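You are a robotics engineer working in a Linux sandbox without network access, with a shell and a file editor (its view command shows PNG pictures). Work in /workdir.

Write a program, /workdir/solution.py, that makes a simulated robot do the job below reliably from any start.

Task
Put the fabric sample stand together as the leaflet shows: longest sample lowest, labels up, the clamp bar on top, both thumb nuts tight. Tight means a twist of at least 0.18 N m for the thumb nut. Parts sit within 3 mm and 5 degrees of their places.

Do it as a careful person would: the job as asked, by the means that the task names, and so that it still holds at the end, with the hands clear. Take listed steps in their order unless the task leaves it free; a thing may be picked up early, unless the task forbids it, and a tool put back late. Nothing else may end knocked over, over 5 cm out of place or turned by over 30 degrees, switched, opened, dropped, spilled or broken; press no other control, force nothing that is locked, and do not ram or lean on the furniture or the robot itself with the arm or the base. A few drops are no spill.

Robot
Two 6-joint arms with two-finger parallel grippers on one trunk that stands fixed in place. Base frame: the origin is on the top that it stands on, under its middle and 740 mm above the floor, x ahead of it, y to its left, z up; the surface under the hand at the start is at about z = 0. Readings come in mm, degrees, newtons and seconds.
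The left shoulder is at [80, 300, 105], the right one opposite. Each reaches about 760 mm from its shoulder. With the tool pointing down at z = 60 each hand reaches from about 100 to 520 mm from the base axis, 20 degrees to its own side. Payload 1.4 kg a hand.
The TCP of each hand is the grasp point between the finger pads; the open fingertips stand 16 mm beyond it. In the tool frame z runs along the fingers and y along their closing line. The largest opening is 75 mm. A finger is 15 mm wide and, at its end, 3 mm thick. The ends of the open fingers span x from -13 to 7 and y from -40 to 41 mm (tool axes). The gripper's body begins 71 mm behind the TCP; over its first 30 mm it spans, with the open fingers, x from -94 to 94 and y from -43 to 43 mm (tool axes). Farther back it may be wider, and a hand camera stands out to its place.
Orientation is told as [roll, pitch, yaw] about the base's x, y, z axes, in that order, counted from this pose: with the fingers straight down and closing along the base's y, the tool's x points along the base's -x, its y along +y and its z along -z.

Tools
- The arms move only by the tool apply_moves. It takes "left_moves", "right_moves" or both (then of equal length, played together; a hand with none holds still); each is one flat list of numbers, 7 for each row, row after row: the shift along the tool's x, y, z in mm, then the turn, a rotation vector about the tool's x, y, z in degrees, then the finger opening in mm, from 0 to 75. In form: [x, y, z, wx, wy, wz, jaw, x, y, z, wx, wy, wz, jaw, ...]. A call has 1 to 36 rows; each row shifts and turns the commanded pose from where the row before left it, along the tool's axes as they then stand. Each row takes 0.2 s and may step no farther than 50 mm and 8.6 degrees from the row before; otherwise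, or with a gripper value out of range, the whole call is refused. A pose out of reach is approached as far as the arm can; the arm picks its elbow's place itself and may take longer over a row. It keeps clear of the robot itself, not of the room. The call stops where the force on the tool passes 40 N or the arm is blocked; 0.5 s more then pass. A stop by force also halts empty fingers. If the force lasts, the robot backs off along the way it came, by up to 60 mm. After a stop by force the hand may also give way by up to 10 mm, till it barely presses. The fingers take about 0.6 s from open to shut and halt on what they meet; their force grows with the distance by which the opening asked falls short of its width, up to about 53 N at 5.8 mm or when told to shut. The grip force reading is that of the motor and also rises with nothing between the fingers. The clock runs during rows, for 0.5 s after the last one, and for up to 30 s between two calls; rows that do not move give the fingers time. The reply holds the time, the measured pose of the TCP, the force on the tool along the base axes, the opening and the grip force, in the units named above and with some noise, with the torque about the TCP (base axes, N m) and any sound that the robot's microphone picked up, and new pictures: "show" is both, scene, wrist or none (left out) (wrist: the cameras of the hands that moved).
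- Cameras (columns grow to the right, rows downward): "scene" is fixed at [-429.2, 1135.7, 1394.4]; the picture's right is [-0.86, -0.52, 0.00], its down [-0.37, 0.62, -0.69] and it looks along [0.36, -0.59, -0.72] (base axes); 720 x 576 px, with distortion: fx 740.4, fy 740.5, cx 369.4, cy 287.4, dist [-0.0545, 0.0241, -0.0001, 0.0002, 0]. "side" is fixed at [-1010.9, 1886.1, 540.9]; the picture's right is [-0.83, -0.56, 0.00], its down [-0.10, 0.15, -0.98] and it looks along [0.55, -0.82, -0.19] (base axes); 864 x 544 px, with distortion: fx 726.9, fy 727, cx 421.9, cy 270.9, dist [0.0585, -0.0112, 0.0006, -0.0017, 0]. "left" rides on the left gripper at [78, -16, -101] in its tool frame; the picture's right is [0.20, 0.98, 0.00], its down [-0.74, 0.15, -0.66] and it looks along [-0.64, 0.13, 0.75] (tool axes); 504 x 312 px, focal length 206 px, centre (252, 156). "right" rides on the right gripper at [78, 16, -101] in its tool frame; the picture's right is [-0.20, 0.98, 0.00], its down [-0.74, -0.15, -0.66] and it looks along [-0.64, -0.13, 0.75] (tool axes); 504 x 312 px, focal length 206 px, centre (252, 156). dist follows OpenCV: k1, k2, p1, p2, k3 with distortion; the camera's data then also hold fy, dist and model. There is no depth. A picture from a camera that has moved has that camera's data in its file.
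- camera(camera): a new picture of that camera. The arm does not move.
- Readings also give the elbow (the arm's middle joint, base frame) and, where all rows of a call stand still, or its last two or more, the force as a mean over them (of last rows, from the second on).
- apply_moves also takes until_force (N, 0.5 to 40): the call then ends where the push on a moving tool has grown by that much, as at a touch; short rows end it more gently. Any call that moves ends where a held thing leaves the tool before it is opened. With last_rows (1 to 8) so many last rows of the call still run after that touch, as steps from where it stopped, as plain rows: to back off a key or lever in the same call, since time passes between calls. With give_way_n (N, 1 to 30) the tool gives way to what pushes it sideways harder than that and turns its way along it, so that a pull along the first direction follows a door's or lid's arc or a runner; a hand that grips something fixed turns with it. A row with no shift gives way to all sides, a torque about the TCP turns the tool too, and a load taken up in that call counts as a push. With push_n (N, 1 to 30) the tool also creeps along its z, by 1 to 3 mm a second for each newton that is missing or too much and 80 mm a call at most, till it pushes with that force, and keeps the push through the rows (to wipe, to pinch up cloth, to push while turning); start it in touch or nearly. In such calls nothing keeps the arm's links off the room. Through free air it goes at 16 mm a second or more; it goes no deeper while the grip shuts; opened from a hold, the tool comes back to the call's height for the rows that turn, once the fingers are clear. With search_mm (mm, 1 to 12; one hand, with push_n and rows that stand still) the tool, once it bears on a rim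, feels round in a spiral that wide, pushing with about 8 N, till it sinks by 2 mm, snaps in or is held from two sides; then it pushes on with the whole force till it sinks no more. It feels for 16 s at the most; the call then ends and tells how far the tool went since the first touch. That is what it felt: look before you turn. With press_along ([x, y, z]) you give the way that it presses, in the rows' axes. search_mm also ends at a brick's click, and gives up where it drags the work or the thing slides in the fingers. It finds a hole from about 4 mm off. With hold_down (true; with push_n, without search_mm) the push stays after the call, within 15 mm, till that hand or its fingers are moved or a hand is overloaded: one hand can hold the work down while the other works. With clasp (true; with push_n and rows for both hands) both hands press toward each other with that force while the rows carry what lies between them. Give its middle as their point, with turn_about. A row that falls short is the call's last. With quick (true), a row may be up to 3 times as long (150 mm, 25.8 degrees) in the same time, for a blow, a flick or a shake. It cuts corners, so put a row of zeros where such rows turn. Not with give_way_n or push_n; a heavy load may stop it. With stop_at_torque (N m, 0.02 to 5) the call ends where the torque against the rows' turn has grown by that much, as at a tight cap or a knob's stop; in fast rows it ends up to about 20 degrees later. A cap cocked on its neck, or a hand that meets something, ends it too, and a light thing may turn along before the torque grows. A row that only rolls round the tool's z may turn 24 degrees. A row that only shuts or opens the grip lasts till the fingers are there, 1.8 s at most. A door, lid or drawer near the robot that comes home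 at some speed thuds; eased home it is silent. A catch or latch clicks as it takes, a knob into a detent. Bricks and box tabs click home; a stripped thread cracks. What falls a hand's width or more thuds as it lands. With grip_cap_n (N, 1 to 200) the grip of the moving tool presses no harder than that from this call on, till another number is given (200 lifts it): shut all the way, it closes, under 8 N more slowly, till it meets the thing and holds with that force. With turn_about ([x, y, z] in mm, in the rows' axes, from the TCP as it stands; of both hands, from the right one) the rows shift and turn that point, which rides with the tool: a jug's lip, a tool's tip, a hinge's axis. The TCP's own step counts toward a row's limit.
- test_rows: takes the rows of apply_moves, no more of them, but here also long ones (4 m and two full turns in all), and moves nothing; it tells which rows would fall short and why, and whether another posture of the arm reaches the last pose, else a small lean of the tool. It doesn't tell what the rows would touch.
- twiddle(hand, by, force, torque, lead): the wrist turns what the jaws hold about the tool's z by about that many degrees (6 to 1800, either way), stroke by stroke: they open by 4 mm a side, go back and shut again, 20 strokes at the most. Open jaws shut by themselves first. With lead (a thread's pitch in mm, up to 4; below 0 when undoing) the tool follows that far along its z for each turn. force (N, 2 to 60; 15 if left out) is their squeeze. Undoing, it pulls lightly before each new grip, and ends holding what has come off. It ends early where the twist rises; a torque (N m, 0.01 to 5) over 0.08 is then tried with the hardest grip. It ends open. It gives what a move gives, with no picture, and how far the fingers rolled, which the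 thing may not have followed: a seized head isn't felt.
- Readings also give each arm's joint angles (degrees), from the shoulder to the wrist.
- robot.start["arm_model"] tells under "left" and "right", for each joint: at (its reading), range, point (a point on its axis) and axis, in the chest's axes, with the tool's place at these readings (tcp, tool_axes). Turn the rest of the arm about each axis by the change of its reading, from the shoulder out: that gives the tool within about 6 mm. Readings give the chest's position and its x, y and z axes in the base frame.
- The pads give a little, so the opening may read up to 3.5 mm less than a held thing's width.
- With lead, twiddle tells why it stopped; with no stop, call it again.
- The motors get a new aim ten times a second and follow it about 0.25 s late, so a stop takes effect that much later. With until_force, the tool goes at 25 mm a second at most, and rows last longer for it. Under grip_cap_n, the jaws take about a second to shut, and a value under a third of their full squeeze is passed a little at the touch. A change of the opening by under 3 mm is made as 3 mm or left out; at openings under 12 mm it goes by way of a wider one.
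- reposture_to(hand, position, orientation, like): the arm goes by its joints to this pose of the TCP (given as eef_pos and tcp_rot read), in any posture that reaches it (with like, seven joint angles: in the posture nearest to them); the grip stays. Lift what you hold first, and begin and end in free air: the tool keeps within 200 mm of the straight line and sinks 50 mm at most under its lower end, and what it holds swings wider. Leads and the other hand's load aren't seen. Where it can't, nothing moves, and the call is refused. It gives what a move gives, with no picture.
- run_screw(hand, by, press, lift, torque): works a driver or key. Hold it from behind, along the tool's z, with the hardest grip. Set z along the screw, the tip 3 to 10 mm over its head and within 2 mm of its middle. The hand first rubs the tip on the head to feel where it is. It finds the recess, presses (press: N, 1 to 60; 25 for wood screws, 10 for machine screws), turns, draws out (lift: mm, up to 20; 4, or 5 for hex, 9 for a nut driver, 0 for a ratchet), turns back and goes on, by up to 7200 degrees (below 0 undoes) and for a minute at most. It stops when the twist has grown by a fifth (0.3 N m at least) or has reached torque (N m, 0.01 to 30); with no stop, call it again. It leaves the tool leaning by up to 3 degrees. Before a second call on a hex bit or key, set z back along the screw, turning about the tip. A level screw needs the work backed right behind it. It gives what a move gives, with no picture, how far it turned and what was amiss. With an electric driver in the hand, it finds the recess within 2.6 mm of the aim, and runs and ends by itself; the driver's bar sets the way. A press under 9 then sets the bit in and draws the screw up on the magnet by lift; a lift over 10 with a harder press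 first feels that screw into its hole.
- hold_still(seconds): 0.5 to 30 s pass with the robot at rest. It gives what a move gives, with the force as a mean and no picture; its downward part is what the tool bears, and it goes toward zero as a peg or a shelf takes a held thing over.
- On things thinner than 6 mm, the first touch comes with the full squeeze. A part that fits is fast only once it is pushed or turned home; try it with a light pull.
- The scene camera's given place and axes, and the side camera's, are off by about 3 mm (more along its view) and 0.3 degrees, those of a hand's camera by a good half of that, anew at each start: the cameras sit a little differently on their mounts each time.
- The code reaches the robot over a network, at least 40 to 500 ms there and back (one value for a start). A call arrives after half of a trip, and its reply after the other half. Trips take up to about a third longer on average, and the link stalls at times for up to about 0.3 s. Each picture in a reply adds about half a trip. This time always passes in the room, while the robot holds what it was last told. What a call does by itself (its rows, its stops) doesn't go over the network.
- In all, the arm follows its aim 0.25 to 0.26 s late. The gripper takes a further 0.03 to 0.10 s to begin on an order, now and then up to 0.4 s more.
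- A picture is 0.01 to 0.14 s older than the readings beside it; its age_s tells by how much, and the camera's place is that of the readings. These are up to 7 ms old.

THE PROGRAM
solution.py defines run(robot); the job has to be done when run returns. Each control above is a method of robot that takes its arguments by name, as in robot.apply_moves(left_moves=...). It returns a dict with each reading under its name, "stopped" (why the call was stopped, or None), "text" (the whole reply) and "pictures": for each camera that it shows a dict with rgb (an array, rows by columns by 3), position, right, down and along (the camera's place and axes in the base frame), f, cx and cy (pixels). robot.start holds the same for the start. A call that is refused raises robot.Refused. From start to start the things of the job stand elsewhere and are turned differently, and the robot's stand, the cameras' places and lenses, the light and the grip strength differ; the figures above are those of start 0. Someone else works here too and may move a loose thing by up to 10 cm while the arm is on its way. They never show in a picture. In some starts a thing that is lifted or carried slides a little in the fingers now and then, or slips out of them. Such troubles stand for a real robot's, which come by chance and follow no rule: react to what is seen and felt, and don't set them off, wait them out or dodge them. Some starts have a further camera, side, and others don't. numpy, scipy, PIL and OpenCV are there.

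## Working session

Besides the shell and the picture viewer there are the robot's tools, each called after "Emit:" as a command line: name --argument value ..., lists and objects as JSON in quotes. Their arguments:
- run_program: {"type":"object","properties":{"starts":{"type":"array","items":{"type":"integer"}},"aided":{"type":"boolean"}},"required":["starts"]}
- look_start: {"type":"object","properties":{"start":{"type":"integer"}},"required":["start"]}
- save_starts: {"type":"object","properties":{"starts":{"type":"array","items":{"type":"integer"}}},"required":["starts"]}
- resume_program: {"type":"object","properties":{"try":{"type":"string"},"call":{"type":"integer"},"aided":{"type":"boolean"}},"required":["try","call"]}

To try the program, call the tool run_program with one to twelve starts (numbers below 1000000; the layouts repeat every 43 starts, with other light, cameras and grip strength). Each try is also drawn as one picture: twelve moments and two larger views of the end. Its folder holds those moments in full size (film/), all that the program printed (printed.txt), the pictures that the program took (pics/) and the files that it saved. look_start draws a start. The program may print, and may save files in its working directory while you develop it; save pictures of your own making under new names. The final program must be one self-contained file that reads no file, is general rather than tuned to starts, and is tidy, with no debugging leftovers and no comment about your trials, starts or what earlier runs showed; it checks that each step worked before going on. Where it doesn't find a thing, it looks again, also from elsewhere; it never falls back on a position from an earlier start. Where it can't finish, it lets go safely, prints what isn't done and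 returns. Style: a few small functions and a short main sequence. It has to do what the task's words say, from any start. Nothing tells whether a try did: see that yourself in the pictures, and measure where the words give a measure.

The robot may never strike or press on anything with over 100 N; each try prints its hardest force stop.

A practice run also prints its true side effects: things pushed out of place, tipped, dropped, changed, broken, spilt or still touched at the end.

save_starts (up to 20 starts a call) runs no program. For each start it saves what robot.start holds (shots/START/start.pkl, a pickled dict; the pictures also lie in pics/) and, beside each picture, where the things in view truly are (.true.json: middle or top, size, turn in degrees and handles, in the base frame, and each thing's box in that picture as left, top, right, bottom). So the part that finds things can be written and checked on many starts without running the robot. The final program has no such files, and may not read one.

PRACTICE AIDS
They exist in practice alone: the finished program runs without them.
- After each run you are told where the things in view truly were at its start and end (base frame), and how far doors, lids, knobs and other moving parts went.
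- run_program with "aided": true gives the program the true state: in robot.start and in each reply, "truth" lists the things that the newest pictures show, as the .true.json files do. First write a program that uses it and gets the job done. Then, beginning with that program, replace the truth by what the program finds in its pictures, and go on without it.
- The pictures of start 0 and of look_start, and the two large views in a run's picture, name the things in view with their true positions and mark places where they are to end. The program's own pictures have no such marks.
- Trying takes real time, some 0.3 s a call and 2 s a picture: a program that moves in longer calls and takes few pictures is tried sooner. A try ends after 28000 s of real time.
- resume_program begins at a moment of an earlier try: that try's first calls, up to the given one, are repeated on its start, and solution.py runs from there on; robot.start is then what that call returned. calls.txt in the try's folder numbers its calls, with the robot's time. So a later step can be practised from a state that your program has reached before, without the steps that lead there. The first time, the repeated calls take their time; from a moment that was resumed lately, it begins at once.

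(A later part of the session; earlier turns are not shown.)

```bash
cd /workdir; cat src/g_find.py src/h_skills.py
```

```text
# ---------------------------------------------------------------- finding things

CELL = 3.0
CELLS = np.stack(np.meshgrid(np.arange(-150, 1000, CELL), np.arange(-850, 850, CELL), [0], indexing="ij"), -1)[:, :, 0]
CUBE = np.array(list(product((-1, 1), repeat=3)))


def hide_robot(world, view):
    """Mask the arms, the pole and the leaflet."""
    view.cover_balls(POLE_BALLS)
    for side, base in BASES.items():
        view.cover(CUBE * [40, 104, 4] + [*base, 4])
        if side != view.name:
            view.cover_balls(np.r_[[[*base, 40, 50]], whole_arm(side, world.postures[side])])
    if world.leaflet is not None:
        frame, half, _ = box(*board(world.leaflet))
        for tile in product([0], range(-5, 6, 2), range(-5, 6, 2)):
            view.cover(apply(frame, (CUBE + tile) * half / [1, 6, 6]))


def top_view(world, view, height):
    """The view seen from above, in parts of the table's colour, and where that is known."""
    points = CELLS + UP * height
    rays = view.camera[:3, 3] - points
    known = view.shows(points) & (rays[..., 2] > 0.3 * norm(rays, axis=-1))
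    if world.bench is not None:
        known &= (np.abs(apply(inv(world.bench), points)[..., :2]) < np.array(TABLE_SIZE) / 2 - 10).all(-1)
    else:
        known &= (points[..., 0] > 100) & (norm(points[..., :2] - [250, 0], axis=-1) < 450)
    if world.leaflet is not None:
        known[known] = ~crosses_box(view.camera[:3, 3], (points - 3 * rays)[known], *board(world.leaflet))
    colours = view.sample(view.project(points)[0])**(1 / GAMMA)
    return colours / table_colour(colours, known), known


def table_colour(colours, known):
    """The colour that the bare table has around each cell."""
    small, known = colours[::4, ::4], known[::4, ::4]
    if known.sum() < 30:
        return 1.0
    bright = small[known].sum(1) > np.percentile(small[known].sum(1), 30)
    table = np.median(small[known][bright], axis=0)
    for tolerance in (0.12, 0.06, 0.04):
        bare = known * np.exp(-(norm(tint(small**GAMMA) - tint(table**GAMMA), axis=-1) / tolerance)**4)
        weight = cv2.GaussianBlur(bare, (0, 0), 7)[..., None]
        table = (cv2.GaussianBlur(small * bare[..., None], (0, 0), 7) + 0.01 * table) / (weight + 0.01)
    return cv2.resize(table, colours.shape[1::-1]) + 1e-3


def likeness(part, colours):
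    """From 1 for the part's own colour down to 0."""
    own = tint(np.array(part.colour)**GAMMA)
    scale = 0.05 + (0.35 if part.kind == "nut" else 0.16) * norm(own)
    return 1 / (1 + (norm((tint(colours**GAMMA) - own) * [0.7, 1, 1], axis=-1) / scale)**4)


def candidates(world, view, part, base, blockers):
    """Frames at this height where the view has a patch of the part's colour and shape, the best first."""
    colours, known = top_view(world, view, base + (8.5 if part.kind == "nut" else part.size[2]))
    like = (likeness(part, cv2.GaussianBlur(colours, (0, 0), 0.8)) - 0.5) * known
    cells = 2 * np.argwhere(cv2.blur(like, (5, 5))[::2, ::2] > (0.0 if part.kind != "nut" else 0.01))
    cells = cells[cv2.blur(like, (31, 31))[tuple(cells.T)] != 0]
    for size, frame in blockers:
        if frame[2, 3] + size[2] > base + 7:
            cells = cells[(np.abs(apply(inv(frame), CELLS[tuple(cells.T)])[:, :2]) > np.array(size[:2]) / 2 + 5).any(1)]
    rim, normals = part.outline(step=16)
    yaws = heading(world.frame(part)[:3, 0]) + (np.arange(-88, 90, 4) if part.kind != "nut" else np.zeros(1))
    scores = np.zeros((len(yaws), len(cells)), np.float32)
    for score, yaw in zip(scores, yaws):
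        for sign, points in ((1, rim - 6 * normals), (-1, rim + 7 * normals)):
            steps = np.int32((apply(planar(0, 0, yaw), points)[:, :2] / CELL).round()) @ [like.shape[1], 1]
            score += sign * like.take(cells @ [like.shape[1], 1] + steps[:, None], mode="wrap").mean(0)
    best, places = scores.max(0), CELLS[tuple(cells.T)]
    for _ in range(4):
        if len(best) and best.max() > {"foot": 0.4, "nut": 0.6}.get(part.kind, 0.27):
            index = best.argmax()
            yield planar(*places[index, :2], yaws[scores[:, index].argmax()], base)
            best[norm(places - places[index], axis=1) < 30] = 0


def guesses(world, view, part, blockers):
    """Frames from which to start a fit; a fallen part may lie at any height and, last of all, askew."""
    if not part.fallen:
        yield from candidates(world, view, part, world.height(part) * (part.where == "stand"), blockers)
        return
    for base in range(0, 100, 15):
        yield from candidates(world, view, part, base, blockers)
    for base in (15, 45, 75) if part.kind != "nut" else ():
        for frame in islice(candidates(world, view, part, base, blockers), 2):
            yield from (frame @ pose(turn=rot(tilt)) for tilt in ((0, 25, 0), (0, -25, 0), (35, 0, 0), (-35, 0, 0)))


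def settle(view, part, frame, blockers):
    """The frame near this one that suits the part best: by its sides, then by its ends and marks, then by all."""
    spread, radii = (FALL_ERROR, (10, 8, 6, 4, 3)) if part.fallen else (FIND_ERROR, (6, 4, 3))
    frame = fit_frame(view, part, frame, frame, spread, radii, blockers, holes=False)
    if part.kind != "nut":
        turns = np.array([0, 180] if part.kind == "sample" and part.where != "stand" else [0])
        frames = frame @ np.array([planar(along, 0, turn) for along in np.arange(-60, 61, 1.5) for turn in turns])
        scores = agreement(view, part, frames, blockers).reshape(-1, len(turns))
        frame = frames[(cv2.blur(scores, (1, 3)) - turns / 900).argmax()]
    return fit_frame(view, part, frame, frame, spread, (4, 3, 2, 2), blockers)


def find(world, view, part, blockers):
    """The frame at which the view shows the part, or None."""
    needed = 0.5 if part.kind == "foot" or part.faint else 1.4 if part.where == "stand" else 1.6
    best, most, eye = None, 0, view.camera[:3, 3]
    for guess in guesses(world, view, part, blockers):
        frame = settle(view, part, guess, blockers)
        count, share = support(view, part, frame, blockers)
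        marks = 3 if part.kind == "nut" else agreement(view, part, frame[None], blockers)[0]
        behind = [2 * part.middle(frame) - eye]
        twin = any(size == part.size and crosses_box(eye, behind, size, other) for size, other in blockers)
        if share > 0.5 and count > 0.5 * len(part.outline()[0]) and marks > needed and not twin:
            if not part.fallen or part.kind == "nut" or share + marks / 10 > 1.2:
                return frame
            if share + marks / 10 > most:
                best, most = frame, share + marks / 10
    return best


def locate(world, view, part, confirmed):
    """Search the view for the part, or for the foot by the top of its stack; return whether it is now on the map."""
    if part.where == "stand":
        return False
    mark, stand = world.top if part is world.foot else part, [world.foot] + world.on("stand")
    rivals = (world.on("table") if part.kind == "nut" else confirmed) + world.on("stand")
    frame = find(world, view, mark, [(other.size, world.frame(other)) for other in rivals
                                     if other not in (stand if part is world.foot else [part])])
    if frame is None:
        return False
    before = world.state.copy(), world.covariance.copy(), part.where, part.origin
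    world.sight(view, part, frame @ inv(world.frame(mark)) @ world.frame(part))
    if world.confirm(view, [mark]):
        return True
    world.state, world.covariance, part.where, part.origin = before
    world.aim_view(view)
    return False


def observe(world, view):
    """Bring the map up to date with the view; return the parts that it shows."""
    hide_robot(world, view)
    confirmed = []
    for part in world.in_view(view):
        if part.kind != "nut" and world.doubt(view, part) > 5 and locate(world, view, part, confirmed):
            confirmed.append(part)
    scales = {part: view.picture["f"] / view.project(world.frame(part)[:3, 3])[1] for part in world.in_view(view)}
    sure = [part for part, scale in scales.items()
            if part not in confirmed and world.doubt(view, part) < (min(8 * scale, 12) if part.kind == "nut" else 12)]
    confirmed += world.confirm(view, sure)
    for part in world.in_view(view) + world.on("lost"):
        if part not in confirmed and locate(world, view, part, confirmed):
            confirmed.append(part)
    for part in confirmed:
        for seat in world.frame(world.foot) @ seats(world, part) if part.fallen else ():
            if norm(twist_between(seat, world.frame(part))[:3]) < 3.5:
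                world.place(part, seat, "stand", 1.0)
    return confirmed


def brass_within(view, brass, middles, axis):
    """How much more brass than not the view has within the outlines of nuts with these middles and this axis."""
    rays = middles - view.camera[:3, 3]
    ranges = norm(rays, axis=-1)
    rays /= ranges[:, None]
    across = np.cross(axis, rays)
    sine = norm(across, axis=-1, keepdims=True) + 1e-9
    steps, (radius, half_height) = np.linspace(-0.95, 0.95, 20), NUT_CORE
    reach = half_height * sine + radius * np.abs(rays @ axis)[:, None] * np.sqrt(1 - steps**2)
    chords = middles[:, None] + radius * steps[:, None] * (across / sine)[:, None]
    points = chords[:, :, None] + (reach[..., None] * steps)[..., None] * np.cross(rays, across / sine)[:, None, None]
    return (view.sample(view.project(points)[0], brass).mean(2) * reach).mean(1) * (180 / ranges)**2


def attitude(views, middle):
    """The middle of a nut about there and the direction of its closed top; that is None where no nut shows."""
    brasses = [np.clip(-10 * tint(view.image)[..., 2] - 3.3, -1, 1) * (view.free > view.project(middle)[1] + 45)
               for view in views]
    axes = np.array([UP] + [unit(angle) for angle in range(0, 180, 10)])
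    shifts = np.array(list(product(range(-2, 3), repeat=3)))

    def scores(step, axis):
        return np.array([brass_within(*pair, middle + step * shifts, axis) for pair in zip(views, brasses)])

    for step in (8, 8, 4, 2, 1, 0.5):
        middle = middle + step * shifts[scores(step, UP).sum(0).argmax()]
    fits = np.array([scores(0.8, axis).max(1).mean() + 0.7 * axis[2] for axis in axes])
    axis, closed = axes[fits.argmax()], 0.0
    face = 2 * shifts[shifts[:, 2] == 0] @ np.linalg.svd(axis[None])[2][::-1]
    for view in views:
        facing = axis @ (view.camera[:3, 3] - middle) / norm(view.camera[:3, 3] - middle)
        light = view.sample(view.project(middle + np.sign(facing) * axis * NUT_CORE[1] + face)[0]).sum(-1)
        closed += facing**3 * np.clip(light.min() / (np.median(light) + 1e-6) - 0.45, -0.3, 0.3)
    return middle, np.copysign(1, closed) * axis if fits.max() > 5 else None


def hue_mask(world, view, part):
    """For each pixel: 1 for the part's hue, down to -1, and 0 where the robot may be in the way."""
    bare = apply(world.bench, list(product(range(-300, 301, 25), range(-500, 501, 25), [0])))
    table_light = np.median(view.sample(view.project(bare[view.shows(bare)])[0]), 0)
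    own = tint(np.array(part.colour)**GAMMA)
    off = norm((tint(view.image / table_light) - own) * [0.3, 1, 1], axis=-1) / (0.03 + 0.3 * norm(own[1:]))
    return np.float32(np.clip(4 - 4 * off, -1, 1) * (view.free > 9000))


def hue_within(view, mask, part, middles):
    """How much more of its hue than not the view has within the outlines of a flat part with these middle frames."""
    angles = np.radians(list(product(np.arange(6, 180, 12), np.arange(11.25, 180, 22.5))))
    eyes = apply(inv(middles), [view.camera[:3, 3]])
    diagonal = np.cos(angles[:, [0, 1, 1]]) * np.where(UP, -np.sign(eyes[..., 1:2] * eyes[..., 2:]), 1) * part.size / 2
    area = np.sin(angles).prod(1) * (np.abs(eyes) @ [0, part.size[2] / part.size[1], 1])
    seen = area / np.maximum(norm(eyes - diagonal, axis=-1), 80)**3
    return 2.5 * (view.sample(view.project(apply(middles, diagonal))[0], mask) * seen).mean(1)


def leaning(world, views, part):
    """A frame, upper face up, in which a fallen flat part suits the views much better than on the map, or None."""
    last, dice = world.frame(part) @ pose(UP * part.size[2] / 2), np.random.default_rng(0)
    middles = planar(*last[:2, 3], heading(last[:3, 0]), 50)[None]
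    masks = [hue_mask(world, view, part) * norm(view.camera[:3, 3] - middles[0, :3, 3])**2 for view in views]

    def scores(middles):
        return sum(hue_within(view, mask, part, middles) for view, mask in zip(views, masks))

    for count, shrink in zip([4000] + [500] * 17, 0.8**np.arange(18)):
        twists = dice.normal(size=(count, 6)) * [30, 30, 25, 45, 15, 15] * shrink
        middles = np.r_[middles, dice.choice(middles, count) @ [pose(twist[:3], rot(twist[3:])) for twist in twists]]
        middles = middles[np.argsort(-scores(middles))[:15]]
    frame = middles[0] @ pose(turn=rot((180 * (middles[0, 2, 2] < 0), 0, 0))) @ pose(-UP * part.size[2] / 2)
    return frame if scores(middles)[0] > max(0.7, 1.42 * scores(last[None])[0] * (part.where != "lost")) else None


def leaflet_scores(views, frames):
    """For frames of the leaflet's lower edge: how clearly the views show a bright board there."""
    width, height = LEAFLET_SIZE
    rim, normals = Part("board", "board", (width, height, 0), None).outline(step=30)
    upright = pose(turn=rot((0, LEAFLET_TILT, 0)) @ [[0, 0, 1], [1, 0, 0], [0, 1, 0]]) @ pose((0, height / 2, 0))
    points, scores = apply(frames @ upright, np.r_[rim - 5 * normals, rim + 5 * normals]), 0
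    for view in views:
        inside, outside = np.split(view.sample(view.project(points)[0]).sum(-1) + 0.01, 2, axis=1)
        seen = np.logical_and(*np.split(view.shows(points), 2, axis=1))
        scores += (np.clip(np.log(inside / outside) / 0.3, -0.5, 1) * seen).sum(1)
    return scores


def find_leaflet(world, views):
    """The frame of the lower edge of the leaflet, which stands behind the foot, or None."""
    best = world.bench @ pose((210, 0, 0))
    for steps, counts in (((8, 8, 3), (5, 16, 5)), ((2, 2, 0.7), (4, 4, 4))):
        grid = product(*(step * np.arange(-count, count + 1) for step, count in zip(steps, counts)))
        frames = best @ np.array([planar(*entry) for entry in grid])
        scores = leaflet_scores(views, frames)
        best = frames[scores.argmax()]
    return best if scores.max() > 45 else None
# ---------------------------------------------------------------- skills

STROKE, TIGHT, PRESS = 45.0, 0.35, 5.0


def fingertips(tool):
    """The level frame between the fingertips, with y along their closing line."""
    return pose(apply(tool, [FINGERTIP * UP])[0], rot((0, 0, heading(tool[:3, 1]) - 90)))


def borne_out(view, part, frame, slack):
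    """Whether the view has a part in the hand at frame: its holes, or a nut's rims, within slack."""
    if part.kind == "nut":
        return (np.abs(match_edges(view, part, frame, [], 3)[2]) < slack + 0.5).sum() > 8
    misses = [min(norm(np.diff(pair, axis=0)), norm(np.diff(view.project(pair)[0], axis=0)))
              for pair in match_holes(view, part, frame, [])]
    share = support(view, part, frame, [])[1]
    return np.mean(misses) < slack and share > 0.45 if misses else share > 0.8


def held_frame(view, part, expected, spread):
    """Where the view has the part that should be in the hand about there, or None."""
    tips = fingertips(view.tool)
    for scale, radii in ((1, (4, 3, 2, 2)), (3, (16, 12, 8, 5, 3, 2, 2))):
        frame = fit_frame(view, part, expected, tips, scale * spread, radii)
        if borne_out(view, part, frame, 1.5):
            return frame
    return None


def see(arm):
    """Look from the hand, check what it holds, and return the parts that show on the table."""
    view, part = arm.look(), arm.part
    if part:
        frame = view.tool @ arm.hold
        if not borne_out(view, part, frame, 0.7):
            frame = held_frame(view, part, frame, SLIP_ERROR)
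        if frame is None:
            raise Trouble(f"the {part.name} doesn't show in the hand as it should")
        arm.hold = inv(view.tool) @ frame
        rim, normals = part.outline()
        view.cover(apply(frame, np.r_[rim + normals, rim + normals + UP * part.size[2]]))
    return observe(arm.world, view)


def approach(arm, part, grasp):
    """Bring the hand over its place on the part, by sight, and return the part's frame."""
    world = arm.world
    for height in (90, 32):
        expected = world.frame(part) @ grasp
        arm.travel(arm.above(expected, height))
        seen, lying = part in see(arm), world.frame(part)
        if seen and part.kind == "sample" and face_shown(arm.view, part, lying, world.blockers(part)) == -part.axis[2]:
            part.axis = -part.axis[2] * UP
            raise Trouble(f"the {part.name} lies on its other face")
        if part.where != "table" or norm(twist_between(expected, lying @ grasp)) > 15:
            raise Trouble(f"the {part.name} has been moved")
    if not seen:
        part.where, part.fallen = "lost", part.fallen or len(part.tried) > 1
        raise Trouble(f"the {part.name} isn't where it was")
    poise(arm, lying @ raised(grasp, part.size[2] + 7))
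    return lying


def poise(arm, target):
    """Bring the hand to rest right at the target."""
    for _ in range(3):
        arm.hover(target)
        if norm(twist_between(target, arm.tool)[:2]) < 2.5:
            break


def take(arm, part, grasp):
    """Grip the part with the fingertips on the table, and lift it."""
    arm.jaw = part.opening
    part.tried += (arm.world.frame(part) @ grasp,)
    lying = approach(arm, part, grasp)
    arm.line(lying @ raised(grasp, 2 if part.kind == "nut" else -3), spacing=5)
    allowed = part.size[2] * 0.4 + 3.3 + part.leeway / 2 * norm(lying[2, :2]) / lying[2, 2]
    if (inv(lying) @ arm.tool - grasp)[2, 3] > allowed:
        raise Trouble(f"the fingers didn't get down beside the {part.name}")
    arm.grip(0)
    view = arm.look()
    closing = fingertips(view.tool)[:3, 1]
    aside = closing * (closing @ (lying @ grasp - view.tool)[:3, 3])
    frame = held_frame(view, part, pose(-aside) @ lying, GRIP_ERROR)
    if frame is None or not arm.grips(part):
        raise Trouble(f"the fingers didn't close on the {part.name} as they should")
    arm.part, arm.hold, part.where, part.tried = part, inv(view.tool) @ frame, "hand", ()
    arm.rise(max(40, POSTS[0, 2] + 20 - frame[2, 3]) if frame[2, 3] > 14 else 40)
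    part.fallen = False


def let_go(arm, frame, where, spread):
    part, arm.part = arm.part, None
    arm.world.place(part, frame, where, spread)
    arm.grip(part.opening + 2)


def lay(arm, spot):
    """Put the part in the hand down on the table."""
    arm.travel(arm.above(spot @ inv(arm.hold), 40))
    with suppress(Trouble):
        see(arm)
    taken = clearance(placed(spot, part_balls(arm.part)), obstacles(arm.world)) < 3
    if taken or np.isinf(strain(arm.solve(spot @ inv(arm.hold)))):
        raise Trouble(f"the {arm.part.name} can't be laid down there")
    arm.line(raised(spot, 12) @ inv(arm.hold))
    arm.line(raised(spot, -6) @ inv(arm.hold), spacing=5)
    let_go(arm, arm.load, "table", 4.0)
    arm.rise(40)


def drag(arm, part, grasp, spot):
    """Press the shut fingers on the part and draw it toward the spot."""
    arm.jaw = 0.0
    part.tried += (arm.world.frame(part) @ grasp,)
    start = approach(arm, part, grasp) @ grasp
    shift = twist_between(arm.world.frame(part), spot) * [1, 1, 0, 0, 0, 0]
    arm.move([arm.pressing(start, PRESS)], step=5, rest=2)
    arm.move([arm.pressing(nudged(start, shift * share), PRESS) for share in np.linspace(0, 1, 9)], step=10)
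    arm.world.place(part, arm.tool @ inv(grasp), spread=25.0)
    arm.rise(40)


def seize(arm, part, grasp):
    """Grip a part that lies badly where the map has it, and lift it."""
    arm.jaw, target = part.opening, arm.world.frame(part) @ grasp
    part.tried += (target,)
    arm.travel(arm.above(target @ pose(-30 * UP), 25))
    poise(arm, target @ pose(-30 * UP))
    arm.line(target, spacing=5)
    arm.grip(0)
    if not 0.5 < arm.sensed("width") / part.width < 1.2:
        raise Trouble(f"the fingers didn't close on the {part.name} as they should")
    part.width = arm.sensed("width") + 1.2
    arm.part, arm.hold, part.where, part.tried = part, inv(grasp), "hand", ()
    arm.rise(40)


def tip_over(arm, leaning):
    """Set the part in the hand down in this frame, from which it tips onto a better face."""
    part, release = arm.part, leaning @ inv(arm.hold)
    arm.rise(max(5, release[2, 3] - arm.tool[2, 3]))
    arm.travel(arm.above(release, 40))
    arm.line(raised(release, 12))
    arm.line(raised(release, -4), spacing=5)
    part.fallen, part.axis = True, UP
    let_go(arm, planar(*part.middle(arm.load)[:2], heading(arm.load[:3, 0])), "table", 10.0)
    arm.rise(40)


def line_up(arm, seat):
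    """Measure the stand and the part in the hand from beside the posts; return the part's frame on their tops."""
    world = arm.world
    on_top, choice = raised(seat, POSTS[0, 2] - seat[2, 3]), np.arange(6) // 2 / 4
    for _ in range(4):
        foot = world.frame(world.foot)
        stations = np.array([foot @ pose((-back, aside, 16)) @ on_top @ inv(arm.hold)
                             for back, aside in product((0, 25, 50), (-105, 105))])
        cost = rate(arm.side, stations, 0, obstacles(world, arm.side), rise=0)
        best = np.argmin(choice + cost + 1.5 * over_stand(world, arm.load, stations @ arm.hold))
        arm.travel(arm.solve(stations[best]))
        if not any(part is world.foot or part.where == "stand" for part in see(arm)):
            choice[best % 2::2] += 1
            choice[best] += 5
        elif norm(twist_between(foot, world.frame(world.foot))) < 10:
            return world.frame(world.foot) @ on_top
    world.foot.where = "lost"
    raise Trouble("the foot isn't where it was")


def offset(arm, top):
    """How far the holes of the part in the hand are from the tops of the posts."""
    anchor = np.zeros((1, 3)) if arm.part.kind == "nut" else arm.part.holes * [1, 1, 0]
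    return (apply(arm.load, anchor) - apply(top, anchor)).mean(0)


def tap(arm, top, aim):
    """Let the part down on the posts at this offset; return where it met them and how low it got."""
    for _ in range(4):
        arm.hover(pose((*aim, 10)) @ top @ inv(arm.hold))
        over = offset(arm, top)
        if norm(over[:2] - aim) < 1.3 and abs(twist_between(top, arm.load)[5]) < 0.7:
            break
    arm.dip(over[2] + 11)
    return np.r_[over[:2], offset(arm, top)[2]]


def thread(arm, top, doubt, taps):
    """Tap the part where its holes most likely lie over the posts till it sinks; return its frame at their tops."""
    steps = np.arange(-7, 7.1, 0.25)
    grid = np.stack(np.meshgrid(steps, steps), -1)
    chance = np.exp(-0.5 * (grid**2).sum(-1) / doubt**2)
    rim = tap(arm, top, 6 * arm.tool[:2, 1])[2]
    for _ in range(taps):
        best = np.unravel_index(cv2.GaussianBlur(chance, (0, 0), 2).argmax(), chance.shape)
        *spot, height = tap(arm, top, grid[best])
        if height < rim - 3.5:
            return pose((*offset(arm, top)[:2], rim)) @ top
        chance *= 1 - 0.85 * np.exp(-(norm(grid - spot, axis=-1) / 0.9)**4)
        rim += (height - rim) / 4
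    return None


def lower(arm, top, depth):
    """Let the part down the posts, with a wiggle that takes it past the steps below their threads."""
    hole, phase = top @ pose(arm.part.holes[0] * [1, 1, 0]), np.linspace(0, 2 * np.pi, 33)[1:, None]
    grasp = inv(hole) @ top @ inv(arm.hold)
    wiggle, descent = np.sin(phase * [2, 3, 0, 0, 0, 4]) * [2.2, 2.2, 0, 0, 0, 3], (8 + 1.6 * phase) * np.eye(6)[2]
    for vigour in np.linspace(1, 1.5, 6):
        arm.move(arm.solve(np.array([nudged(hole, twist) for twist in vigour * (wiggle - descent)]) @ grasp))
        arm.line(raised(hole, -23 * vigour) @ grasp, spacing=6)
        if offset(arm, top)[2] < -16:
            arm.line(raised(hole, -depth - 3) @ grasp, spacing=6)
            if offset(arm, top)[2] < 9 - depth:
                return
            break
        arm.line(raised(hole, -9) @ grasp)
    raise Trouble(f"the {arm.part.name} sticks on the posts")


def mount(arm, seat):
    """Thread the part in the hand onto the posts and let it down to its seat."""
    world, part, depth = arm.world, arm.part, POSTS[0, 2] - seat[2, 3]
    for doubt, taps in ((1.3, 10), (2.2, 20), (3.5, 30)):
        top = line_up(arm, seat)
        arm.line(raised(top, 20) @ inv(arm.hold))
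        top = thread(arm, top, doubt, taps)
        if top is not None:
            break
        arm.rise(25)
    else:
        raise Trouble(f"the {part.name} didn't go onto the posts")
    if part.kind != "nut":
        lower(arm, top, depth)
    let_go(arm, world.frame(world.foot) @ seat, "stand", 1.0)
    arm.line(raised(arm.tool, depth + 15))


def stroke_path(arm, centre):
    """Joints that turn the hand clockwise about a nut, with the lean that is easiest."""
    ahead, options = heading(centre[:2] - BASES[arm.side]), []
    for lean in (12, 16, 20, 24, 28, 32):
        tools = [planar(*centre[:2], ahead + angle, centre[2]) @ tool_pose((lean / 12, 0, 0), 0, lean) @ TIP
                 for angle in np.linspace(STROKE, -STROKE, 13)]
        options.append(arm.solve(np.array(tools)))
    return min(options, key=lambda joints: strain(joints).max() + norm(joints[0, 4]) / 40)


def tighten(arm, nut):
    """Turn the nut down stroke by stroke till it resists; its twist is read four times in each stroke."""
    arm.jaw = 44.0
    arm.travel(lifted(arm.side, stroke_path(arm, arm.world.frame(nut)[:3, 3])[0], 35))
    see(arm)
    for stroke in range(45):
        centre = arm.world.frame(nut)[:3, 3] + 5 * UP
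        path = stroke_path(arm, centre)
        arm.move(path[::-1] if stroke else path[:1])
        arm.grip(0)
        if not arm.grips(nut):
            nut.fallen = True
            arm.world.place(nut, pose(centre), "lost")
            raise Trouble(f"the {nut.name} isn't on its post")
        for quarter in np.split(stroke_path(arm, centre - 3 * UP)[1:], 4):
            arm.move(quarter, rest=0)
            nut.tight = arm.sensed("moment")[2] > TIGHT
            if nut.tight:
                arm.grip(44)
                return arm.rise(30)
        arm.grip(44)
        arm.world.state[nut.slot][2] -= min(0.25, arm.world.height(nut) - POSTS[0, 2] + 12)
    raise Trouble(f"the {nut.name} doesn't get tight")


def recover(arm):
    """Get the hand into free air, and lay down what it still holds."""
    world, part = arm.world, arm.part
    if part and arm.sensed("width") < 0.6 * part.width:
        part.fallen = True
        world.place(part, arm.load, "lost")
        arm.part = part = None
    if part is None and arm.jaw == 0:
        arm.grip(min(arm.sensed("width") + 18, 75))
    arm.rise(np.clip(CRUISE - arm.tool[2, 3], 5, 40 if part is None else 100))
    arm.sync()
    if part:
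        by_faces = part.width == part.size[2]
        spots = free_spots(world, part) @ (on_edge(part, np.sign(inv(arm.hold)[1, 3])) if by_faces else pose())
        cost = rate(arm.side, spots @ inv(arm.hold), part.opening, obstacles(world, arm.side))
        cost += norm(spots[:, :2, 3] - arm.load[:2, 3], axis=1) / 300
        (tip_over if by_faces else lay)(arm, spots[cost.argmin()])
```

```bash
cd /workdir; cat src/b_parts.py src/f_arm.py; cat x/dev.py; cat t/drag.py
```

```text
# ---------------------------------------------------------------- the parts

HOLE_FROM_END, HOLE_SPACING, LABEL_FROM_END = 22.0, 58.0, 8.0
NUT_LEAD_IN, NUT_CHAMFER, NUT_CORE = 6.5, 1.0, (12.3, 7.5)
POSTS = np.array([[42.0, 0.0, 98.0], [100.0, 0.0, 98.0]])


@dataclass(eq=False)
class Part:
    """A part of the stand. Its frame lies in the middle of its underside, x toward its holes."""
    name: str
    kind: str
    size: tuple
    colour: tuple
    where: str = "lost"
    fallen: bool = False
    axis: tuple = (0.0, 0.0, 1.0)
    slot: slice = None
    origin: np.ndarray = None
    tried: tuple = ()
    tight: bool = False
    width: float = 0.0
    leeway: float = 18.0

    @property
    def done(self):
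        return self.where == "stand" and (self.tight or self.kind != "nut")

    @property
    def upset(self):
        """Whether it is known to lie on the wrong face."""
        return self.axis[2] < 0.9

    @property
    def opening(self):
        """How far the fingers open to get round the width that is to be gripped."""
        return self.width + self.leeway

    @property
    def faint(self):
        """Whether the part is nearly as pale as the table and its label."""
        return min(self.colour) > 0.8

    @property
    def holes(self):
        far = self.size[0] / 2 - HOLE_FROM_END
        holes = np.array([[far - HOLE_SPACING, 0, self.size[2]], [far, 0, self.size[2]]])
        return holes if self.kind in ("sample", "bar") else holes[:0]

    @property
    def open_holes(self):
        return self.holes[:0] if self.where == "stand" else self.holes

    def middle(self, frame):
        return apply(frame, [UP * self.size[2] / 2])[0]

    def outline(self, step=6.0):
        """Points around the underside and their outward normals."""
        half = np.array([*self.size[:2], 0]) / 2
        if self.kind == "nut":
            normals = np.array([unit(angle) for angle in range(0, 360, 12)])
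            return normals * (half - NUT_CHAMFER), normals
        points, normals = [], []
        for angle in range(0, 360, 90):
            normal, tangent = unit(angle), unit(angle + 90)
            reach = abs(tangent @ half) - 4
            for along in np.linspace(-reach, reach, int(2 * reach / step) + 2):
                points.append(normal * half + tangent * along)
                normals.append(normal)
        return np.array(points), np.array(normals)


def kit():
    """The foot and the parts in the leaflet's order, with their colours as parts of the table's."""
    return [
        Part("foot", "foot", (280, 95.4, 19.2), (0.35, 0.36, 0.385)),
        Part("navy sample", "sample", (250, 50, 8), (0.30, 0.35, 0.51)),
        Part("teal sample", "sample", (229, 50, 8), (0.30, 0.60, 0.68)),
        Part("green sample", "sample", (208, 50, 8), (0.50, 0.60, 0.42)),
        Part("yellow sample", "sample", (187, 50, 8), (1.02, 0.89, 0.29)),
        Part("red sample", "sample", (166, 50, 8), (0.87, 0.43, 0.365)),
        Part("beige sample", "sample", (145, 50, 8), (0.97, 0.93, 0.87)),
        Part("grey sample", "sample", (124, 50, 8), (0.67, 0.675, 0.74)),
        Part("clamp bar", "bar", (102, 50, 10), (0.50, 0.37, 0.31)),
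        Part("first thumb nut", "nut", (26.6, 26.6, 16.6), (0.80, 0.63, 0.30)),
        Part("second thumb nut", "nut", (26.6, 26.6, 16.6), (0.80, 0.63, 0.30)),
    ]
# ---------------------------------------------------------------- the arms

DEAD_BAND = np.array([0.25, 0.9, 0.65, 0.8, 0.75, 0.75])
SOFTNESS = np.array([0.041, 0.041, 0.041, 0.16, 0.16, 0.16])


class Arm:
    """One arm, driven in joint space with a lead that makes up for the friction in its joints."""

    def __init__(self, robot, world, side):
        self.robot, self.world, self.side = robot, world, side
        self.reply = robot.start
        self.restart()
        self.way, self.slack, self.trim = np.zeros((3, 6))
        self.jaw, self.margin = 75.0, 0
        self.part = self.hold = self.view = None

    def sensed(self, name):
        return self.reply[f"{self.side}_{name}"]

    @property
    def readings(self):
        return inverse(self.side, read_pose(self.reply, self.side))

    @property
    def joints(self):
        """Where the links truly stand."""
        return self.readings + self.world.joint_error(self.side, self.readings, self.slack)

    @property
    def tool(self):
        return self.world.stand(self.side) @ forward(self.side, self.joints)

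    @property
    def load(self):
        """The frame of the part in the hand."""
        return self.tool @ self.hold

    def solve(self, poses):
        return inverse(self.side, inv(self.world.stand(self.side)) @ poses)

    def spaced(self, aims, step):
        """Joint values that lead from the command through the aims in rows that the robot accepts."""
        path = [self.aim]
        for aim in aims:
            for count in range(1, 200):
                joints = np.linspace(path[-1], aim, count + 1)
                poses = forward(self.side, joints)
                rows = inv(poses[:-1]) @ poses[1:]
                if norm(rows[:, :3, 3], axis=1).max() <= step and norm(rotvec(rows[:, :3, :3]), axis=1).max() <= 8.4:
                    break
            path += list(joints[1:])
        return np.array(path[1:])

    def kept_clear(self, aims):
        """The aims, pushed aside where the robot would refuse them as too near to its own body."""
        body, hand = trunk() + limbs(self.side, self.world.postures), hand_balls(max(self.jaw, self.sensed("width")))
        pushes = np.array([pose(2 * unit(angle)) for angle in range(0, 360, 45)])
        for _ in range(4 + self.margin):
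            near = np.flatnonzero(clearance(arm_balls(self.side, aims, hand), body) < self.margin)
            if len(near):
                options = inverse(self.side, pushes[:, None] @ forward(self.side, aims[near]))
                best = clearance(arm_balls(self.side, options, hand), body).argmax(0)
                aims[near] = options[best, range(len(near))]
        return aims

    def row_to(self, aim):
        """The row that takes the command to these joints, rounded as the robot rounds it."""
        change = inv(self.command) @ forward(self.side, aim)
        shift, turn = change[:3, 3].round(1), rotvec(change[:3, :3]).round(2)
        self.aim, self.command = aim, self.command @ pose(shift, rot(turn))
        return [*shift.tolist(), *turn.tolist(), float(self.jaw)]

    def restart(self):
        self.aim, self.command = self.readings, read_pose(self.reply, self.side)

    def play(self, aims, step=45.0, rest=1):
        """Send the command through these joint values."""
        aims = self.spaced(np.clip([*aims, *[aims[-1]] * rest], -JOINT_ENDS, JOINT_ENDS), step)
        aims = self.spaced(self.kept_clear(aims), step + 3)
        for stretch in np.array_split(aims, -(-len(aims) // 36)):
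            rows = [number for aim in stretch for number in self.row_to(aim)]
            self.reply = self.robot.apply_moves(**{self.side + "_moves": rows})
            self.world.postures[self.side] = self.readings
            if self.reply["stopped"] or "out of reach" in self.reply["text"]:
                self.restart()
                self.margin += 6 * ("would meet" in self.reply["text"])
                raise Trouble(f"the {self.side} arm was stopped: {self.reply['stopped'] or 'out of reach'}")

    def sync(self):
        """Make sure of the commanded pose; the hand has to be in free air."""
        self.restart()
        self.margin = 0
        self.reply = self.robot.reposture_to(hand=self.side, position=self.sensed("eef_pos"),
                                             orientation=self.sensed("tcp_rot"))

    def move(self, path, **options):
        """Bring the links through these angles."""
        aims, passed = [], [self.readings]
        for before, after in zip([self.joints, *path], path):
            self.way = np.where(abs(after - before) * LEVERS > 0.3, np.sign(after - before), self.way)
            passed.append(after - self.world.joint_error(self.side, after, self.way))
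            aims.append(passed[-1] + self.way * DEAD_BAND + self.trim)
        self.play(aims, **options)
        self.track(passed[:-1])

    def track(self, passed):
        """Follow the play in the gears along the readings passed."""
        for change in np.diff([*passed, self.readings], axis=0):
            self.slack = np.clip(self.slack + change / BACKLASH.max(), -1, 1)

    def travel(self, goal):
        """Go to these joint values by a free route."""
        carried = hand_balls(self.jaw if self.part is None else self.part.width)
        if self.part:
            carried = np.r_[carried, placed(self.hold, part_balls(self.part))]
        path = route(self.world, self.side, self.joints, goal, carried)
        if path is None:
            raise Trouble(f"the {self.side} arm has no free way")
        self.trim[:] = 0
        self.move(path, rest=3)

    def above(self, target, height):
        return lifted(self.side, self.solve(target), height)

    def rise(self, height):
        self.move([lifted(self.side, self.joints, height * share) for share in (0.3, 0.6, 1)], step=15)

    def line(self, target, spacing=25.0, **options):
        """Move the tool straight to the target."""
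        start = self.tool
        twist = twist_between(start, target)
        count = int(max(norm(twist[:3]) / spacing, norm(twist[3:]) / 8)) + 1
        self.move(self.solve(np.array([nudged(start, twist * (k + 1) / count) for k in range(count)])), **options)

    def hover(self, target, rise=10.0):
        """Come to the target from above, each joint always from the same side, and learn from what is missed."""
        goal, above = self.solve(target), self.above(target, rise)
        way = np.where(abs(goal - above) * LEVERS > 4, np.sign(goal - above), 1)
        back = above - way * np.maximum(0, 4 / LEVERS - way * (goal - above))
        self.move([above, back, back, (back + goal) / 2, goal])
        self.trim += (0.5 - 0.2 * SHOULDER) * np.clip(goal - self.joints, -1.5, 1.5)

    def dip(self, depth):
        """Lower the tool by the shoulder alone, which leaves its place over the stand as it is."""
        start = self.readings
        lever = norm(self.tool[:2, 3] - BASES[self.side]) - SHOULDER_OUT
        self.play([start + self.trim + SHOULDER * (np.degrees(depth / lever) + DEAD_BAND)], step=5)
        self.track([start])

    def pressing(self, target, force):
        """Joints that make the tool press down with this force where it is held at the target."""
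        joints = self.solve(target)
        return joints - force * SOFTNESS * sensitivity(lambda joints: forward(self.side, joints), joints)[2]

    def grip(self, jaw):
        self.jaw = jaw
        self.play([self.aim], rest=2)

    def grips(self, part):
        return abs(self.sensed("width") - part.width + 1.2) < 2.5

    def look(self):
        picture = self.robot.camera(camera=self.side)["pictures"][self.side]
        self.view = self.world.view(self.side, picture, self.sensed("width"), self.slack)
        return self.view
# development hooks: logging around the skills
import sys;sys.path.insert(0,'/workdir')
import lib,pickle,time,traceback
from devlog import Logged
np.set_printoptions(precision=1,suppress=True,linewidth=200)
R=None;T0=time.time();JOB=[]
def true_of(part):
    for e in R.log[::-1][:3]:
        if 'truth' in e['reply']:
            return [(t['centre'],t['yaw'],t['tilt']) for t in e['reply']['truth'] if t['size'][1]==part.size[0] or part.kind=='nut' and 'nut' in t['name']]
    return ''
def hook(name,after=None,before=None,owner=None):
    f=getattr(owner,name) if owner else globals()[name]
    def g(*a,**k):
        if before: before(*a,**k)
        r=f(*a,**k)
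        if after: after(r,*a,**k)
        return r
    setattr(owner,name,g) if owner else globals().__setitem__(name,g)
def xyz(F): return np.r_[F[:3,3],heading(F[:3,0])]
LAST={}
def seen(r,w,v):
    it=[(p,w.frame(p)) for p in w.on('table','stand')]+([LAST.pop('held')] if 'held' in LAST else [])
    cv2.imwrite(f'd{R.n:04d}.jpg',lib.draw(v,it,1 if v.name=='scene' else 2,True)[...,::-1])
    t=twist_between(LAST['cam'],v.camera)
    R.say('  obs',v.name,f'dcam {norm(t[:3]):.1f} {norm(t[3:]):.1f}',' '.join(p.name[:4]+('' if p in r else '?') for p in w.parts if p in r or p in w.in_view(v)),'| lost',' '.join(p.name[:4] for p in w.on('lost')))
hook('observe',seen,lambda w,v:(LAST.update(cam=v.camera),lib.dump_view(w,v,f'o{R.n:04d}.pkl')))
_fit=fit_frame
def fit_frame(*a,**k):
    LAST['fit']=r=_fit(*a,**k);return r
def held(r,v,p,h,sp):
    F=LAST['fit'];LAST['held']=(p,F)
    R.say('  held' if r is not None else '  HELD-BAD','d',(np.kron(np.eye(2),fingertips(v.tool)[:3,:3].T)@twist_between(h,F)),np.round(support(v,p,F,[]),2),'holes',len(match_holes(v,p,F,[])),'tip',apply(inv(F)@v.tool,[[0,0,16]])[0],'load',xyz(F),true_of(p))
    if r is None: cv2.imwrite(f'd{R.n:04d}.jpg',lib.draw(v,[LAST.pop('held')],2,True)[...,::-1])
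hook('held_frame',held,lambda v,p,h,sp:lib.dump_view(JOB[0].world,v,f'h{R.n:04d}.pkl',part=JOB[0].world.parts.index(p),expected=h))
hook('place',None,lambda w,p,F,where='table',spread=15.:spread==60 and p.where!='lost' and R.say('  REPLACE',p.name,twist_between(w.frame(p),F)),owner=World)
hook('plan_for',lambda r,w,p:R.say(f'PLAN t={time.time()-T0:.0f}',p.name,xyz(w.frame(p)),r and (r.action,r.side,round(float(r.cost),1),xyz(r.grasp@inv(TIP)),round(np.degrees(np.arccos(-r.grasp[2,2]))),xyz(r.target))))
hook('tap',lambda r,a,top,aim:R.say('  tap',np.array(aim),r,'hov z',round(LAST['hz'],1),'rot',twist_between(top,a.load)[3:],'F',a.sensed('ft_force')))
hook('thread',lambda r,a,top,*k:R.say(' threaded',a.side,a.part.name,r if r is None else (r-top)[:3,3],'q',a.joints,'load',xyz(a.load),true_of(a.part)))
hook('approach',lambda r,a,p,g:R.say(' over',twist_between(r@g,a.tool),xyz(a.world.frame(p)),true_of(p)))
hook('grip',lambda r,a,j,**k:j or R.say('  grip',a.sensed('width'),a.sensed('finger_force'),'tip',apply(a.tool,[[0,0,16]])[0],'F',a.sensed('ft_force'),'M',a.sensed('moment')),lambda a,j,**k:j and R.say('  open M',a.sensed('moment'),a.sensed('ft_force'),a.sensed('width')),owner=Arm)
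hook('let_go',None,lambda a,F,*k:R.say(' let go',xyz(a.load),xyz(F),true_of(a.part)))
hook('find_leaflet',lambda r,w,v:R.say('LEAFLET',r is not None and xyz(r),'foot',xyz(w.bench)))
hook('dip',None,lambda a,d:LAST.update(hz=d-11),owner=Arm)
hook('__init__',lambda r,j,rb:JOB.append(j),owner=Job)
LIMIT=2700
def keep(j,*a):
    if time.time()-T0>LIMIT or R.troubles>14: raise RuntimeError('dev limit')
    w=j.world;pickle.dump(dict(n=R.n,world={k:v for k,v in vars(w).items() if k not in('parts','foot')},parts=[vars(p) for p in w.parts],arm=j.arm and j.arm.side,
      arms={s:{**{k:v for k,v in vars(a).items() if k not in('robot','world','part','reply','view')},'part':a.part and w.parts.index(a.part)} for s,a in j.arms.items()}),open(f'ck{R.n:04d}.pkl','wb'))
hook('attempt',None,keep,owner=Job)
_init=Trouble.__init__
def _t(s,*a): _init(s,*a);R.troubles+=1;R.say('TROUBLE',*a)
Trouble.__init__=_t
def restore(j,f):
    d=pickle.load(open(f,'rb'));w=j.world;vars(w).update(d['world'])
    for p,v in zip(w.parts,d['parts']): vars(p).update({k:x for k,x in v.items() if k not in('size','colour')})
    for s,v in d['arms'].items(): vars(j.arms[s]).update(v);j.arms[s].part=v['part'] and w.parts[v['part']]
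    j.arm=d['arm'] and j.arms[d['arm']];R.n=d['n']
main=run
def run(robot):
    global R
    R=Logged(robot);R.troubles=0
    try: main(R)
    except Exception: R.say(traceback.format_exc());print(traceback.format_exc()[-600:])
    finally:
        R.say(f'END t={time.time()-T0:.0f} clock',R.log[-1]['reply'].get('clock'),[(s,JOB[0].world.state[JOB[0].world.slots[s]][:6]) for s in BASES]);R.dump()
hook('attitude',lambda r,v,m:R.say('  ATTITUDE',len(v),(r[0],r[1] is not None and (r[1]*10).round()),true_of(JOB[0].world.parts[-1])))
def _route(r,w,side,start,goal,car):
    if r is None: return R.say('  ROUTE none',start,goal)
    J=np.concatenate([np.linspace(a,b,int(norm((b-a)*(LEVERS+2*ROLL))/10)+2) for a,b in zip([start,*r],r)])
    g=clearance(arm_balls(side,J,car),obstacles(w,side,postures=w.postures)+[table()])
    if g.min()<min(g[0],g[-1],14)-2 or g.min()<-3: R.say('  ROUTE tight',len(r),round(g.min()),'ends',g[[0,-1]])
hook('route',_route)
def _lean(F,w,views,p):
    T=true_of(p);m=None if F is None else p.middle(F)
    R.say('  LEANING',p.name[:5],p.where,'map',p.middle(w.frame(p)),round(np.degrees(np.arccos(min(1,w.frame(p)[2,2])))),'fit',m,F is not None and (round(wrap(heading(F[:3,0])-90)),round(np.degrees(np.arccos(F[2,2])))),T)
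    pickle.dump(dict(world=lib.dump_world(w),part=w.parts.index(p),truth=T,views=[dict(name=v.name,camera=v.camera,free=cv2.imencode('.png',np.uint16(np.clip(v.free,0,1e4)))[1],picture={**v.picture,'rgb':cv2.imencode('.png',v.picture['rgb'])[1]}) for v in views]),open(f'l{R.n:04d}.pkl','wb'))
hook('leaning',_lean)
hook('tip_over',lambda r,a,*k:R.say(' turned',LAST['tp'].name[:5],true_of(LAST['tp'])),lambda a,*k:LAST.update(tp=a.part))
import sys;sys.path.insert(0,'/workdir')
from lib import *
import re
np.set_printoptions(precision=1,suppress=True,linewidth=200)
for d in sys.argv[1:]:
    L=pickle.load(open(f'runs/{d}/log.pkl','rb'));lines=open(f'runs/{d}/dbg.txt').read().split('\n');on=None
    for l in lines:
        if 'PLAN' in l: on=re.sub(r'\s+',' ',l) if 'drag' in l else None
        if on and ' over ' in l:
            n=int(l[1:l.index(']')]);print(d,on[on.index('('):].replace('array','')[:100])
            size=145 if 'beige' in on else 102 if 'clamp' in on else 0
            for e in L[n:n+4]:
                r=e['reply'];side='left' if 'left_moves' in e['kw'] else 'right';T=read_pose(r,side)
                t=[t for t in r.get('truth',[]) if t['size'][1]==size or not size and 'nut' in t['name']]
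                print('  ',e['n'],len(e['kw'].get(side+'_moves',[]))//7,apply(T,[[0,0,16]])[0],inverse(side,T),r[side+'_ft_force'],r[side+'_moment'],[(x['centre'],x['yaw'],x['tilt']) for x in t])
```

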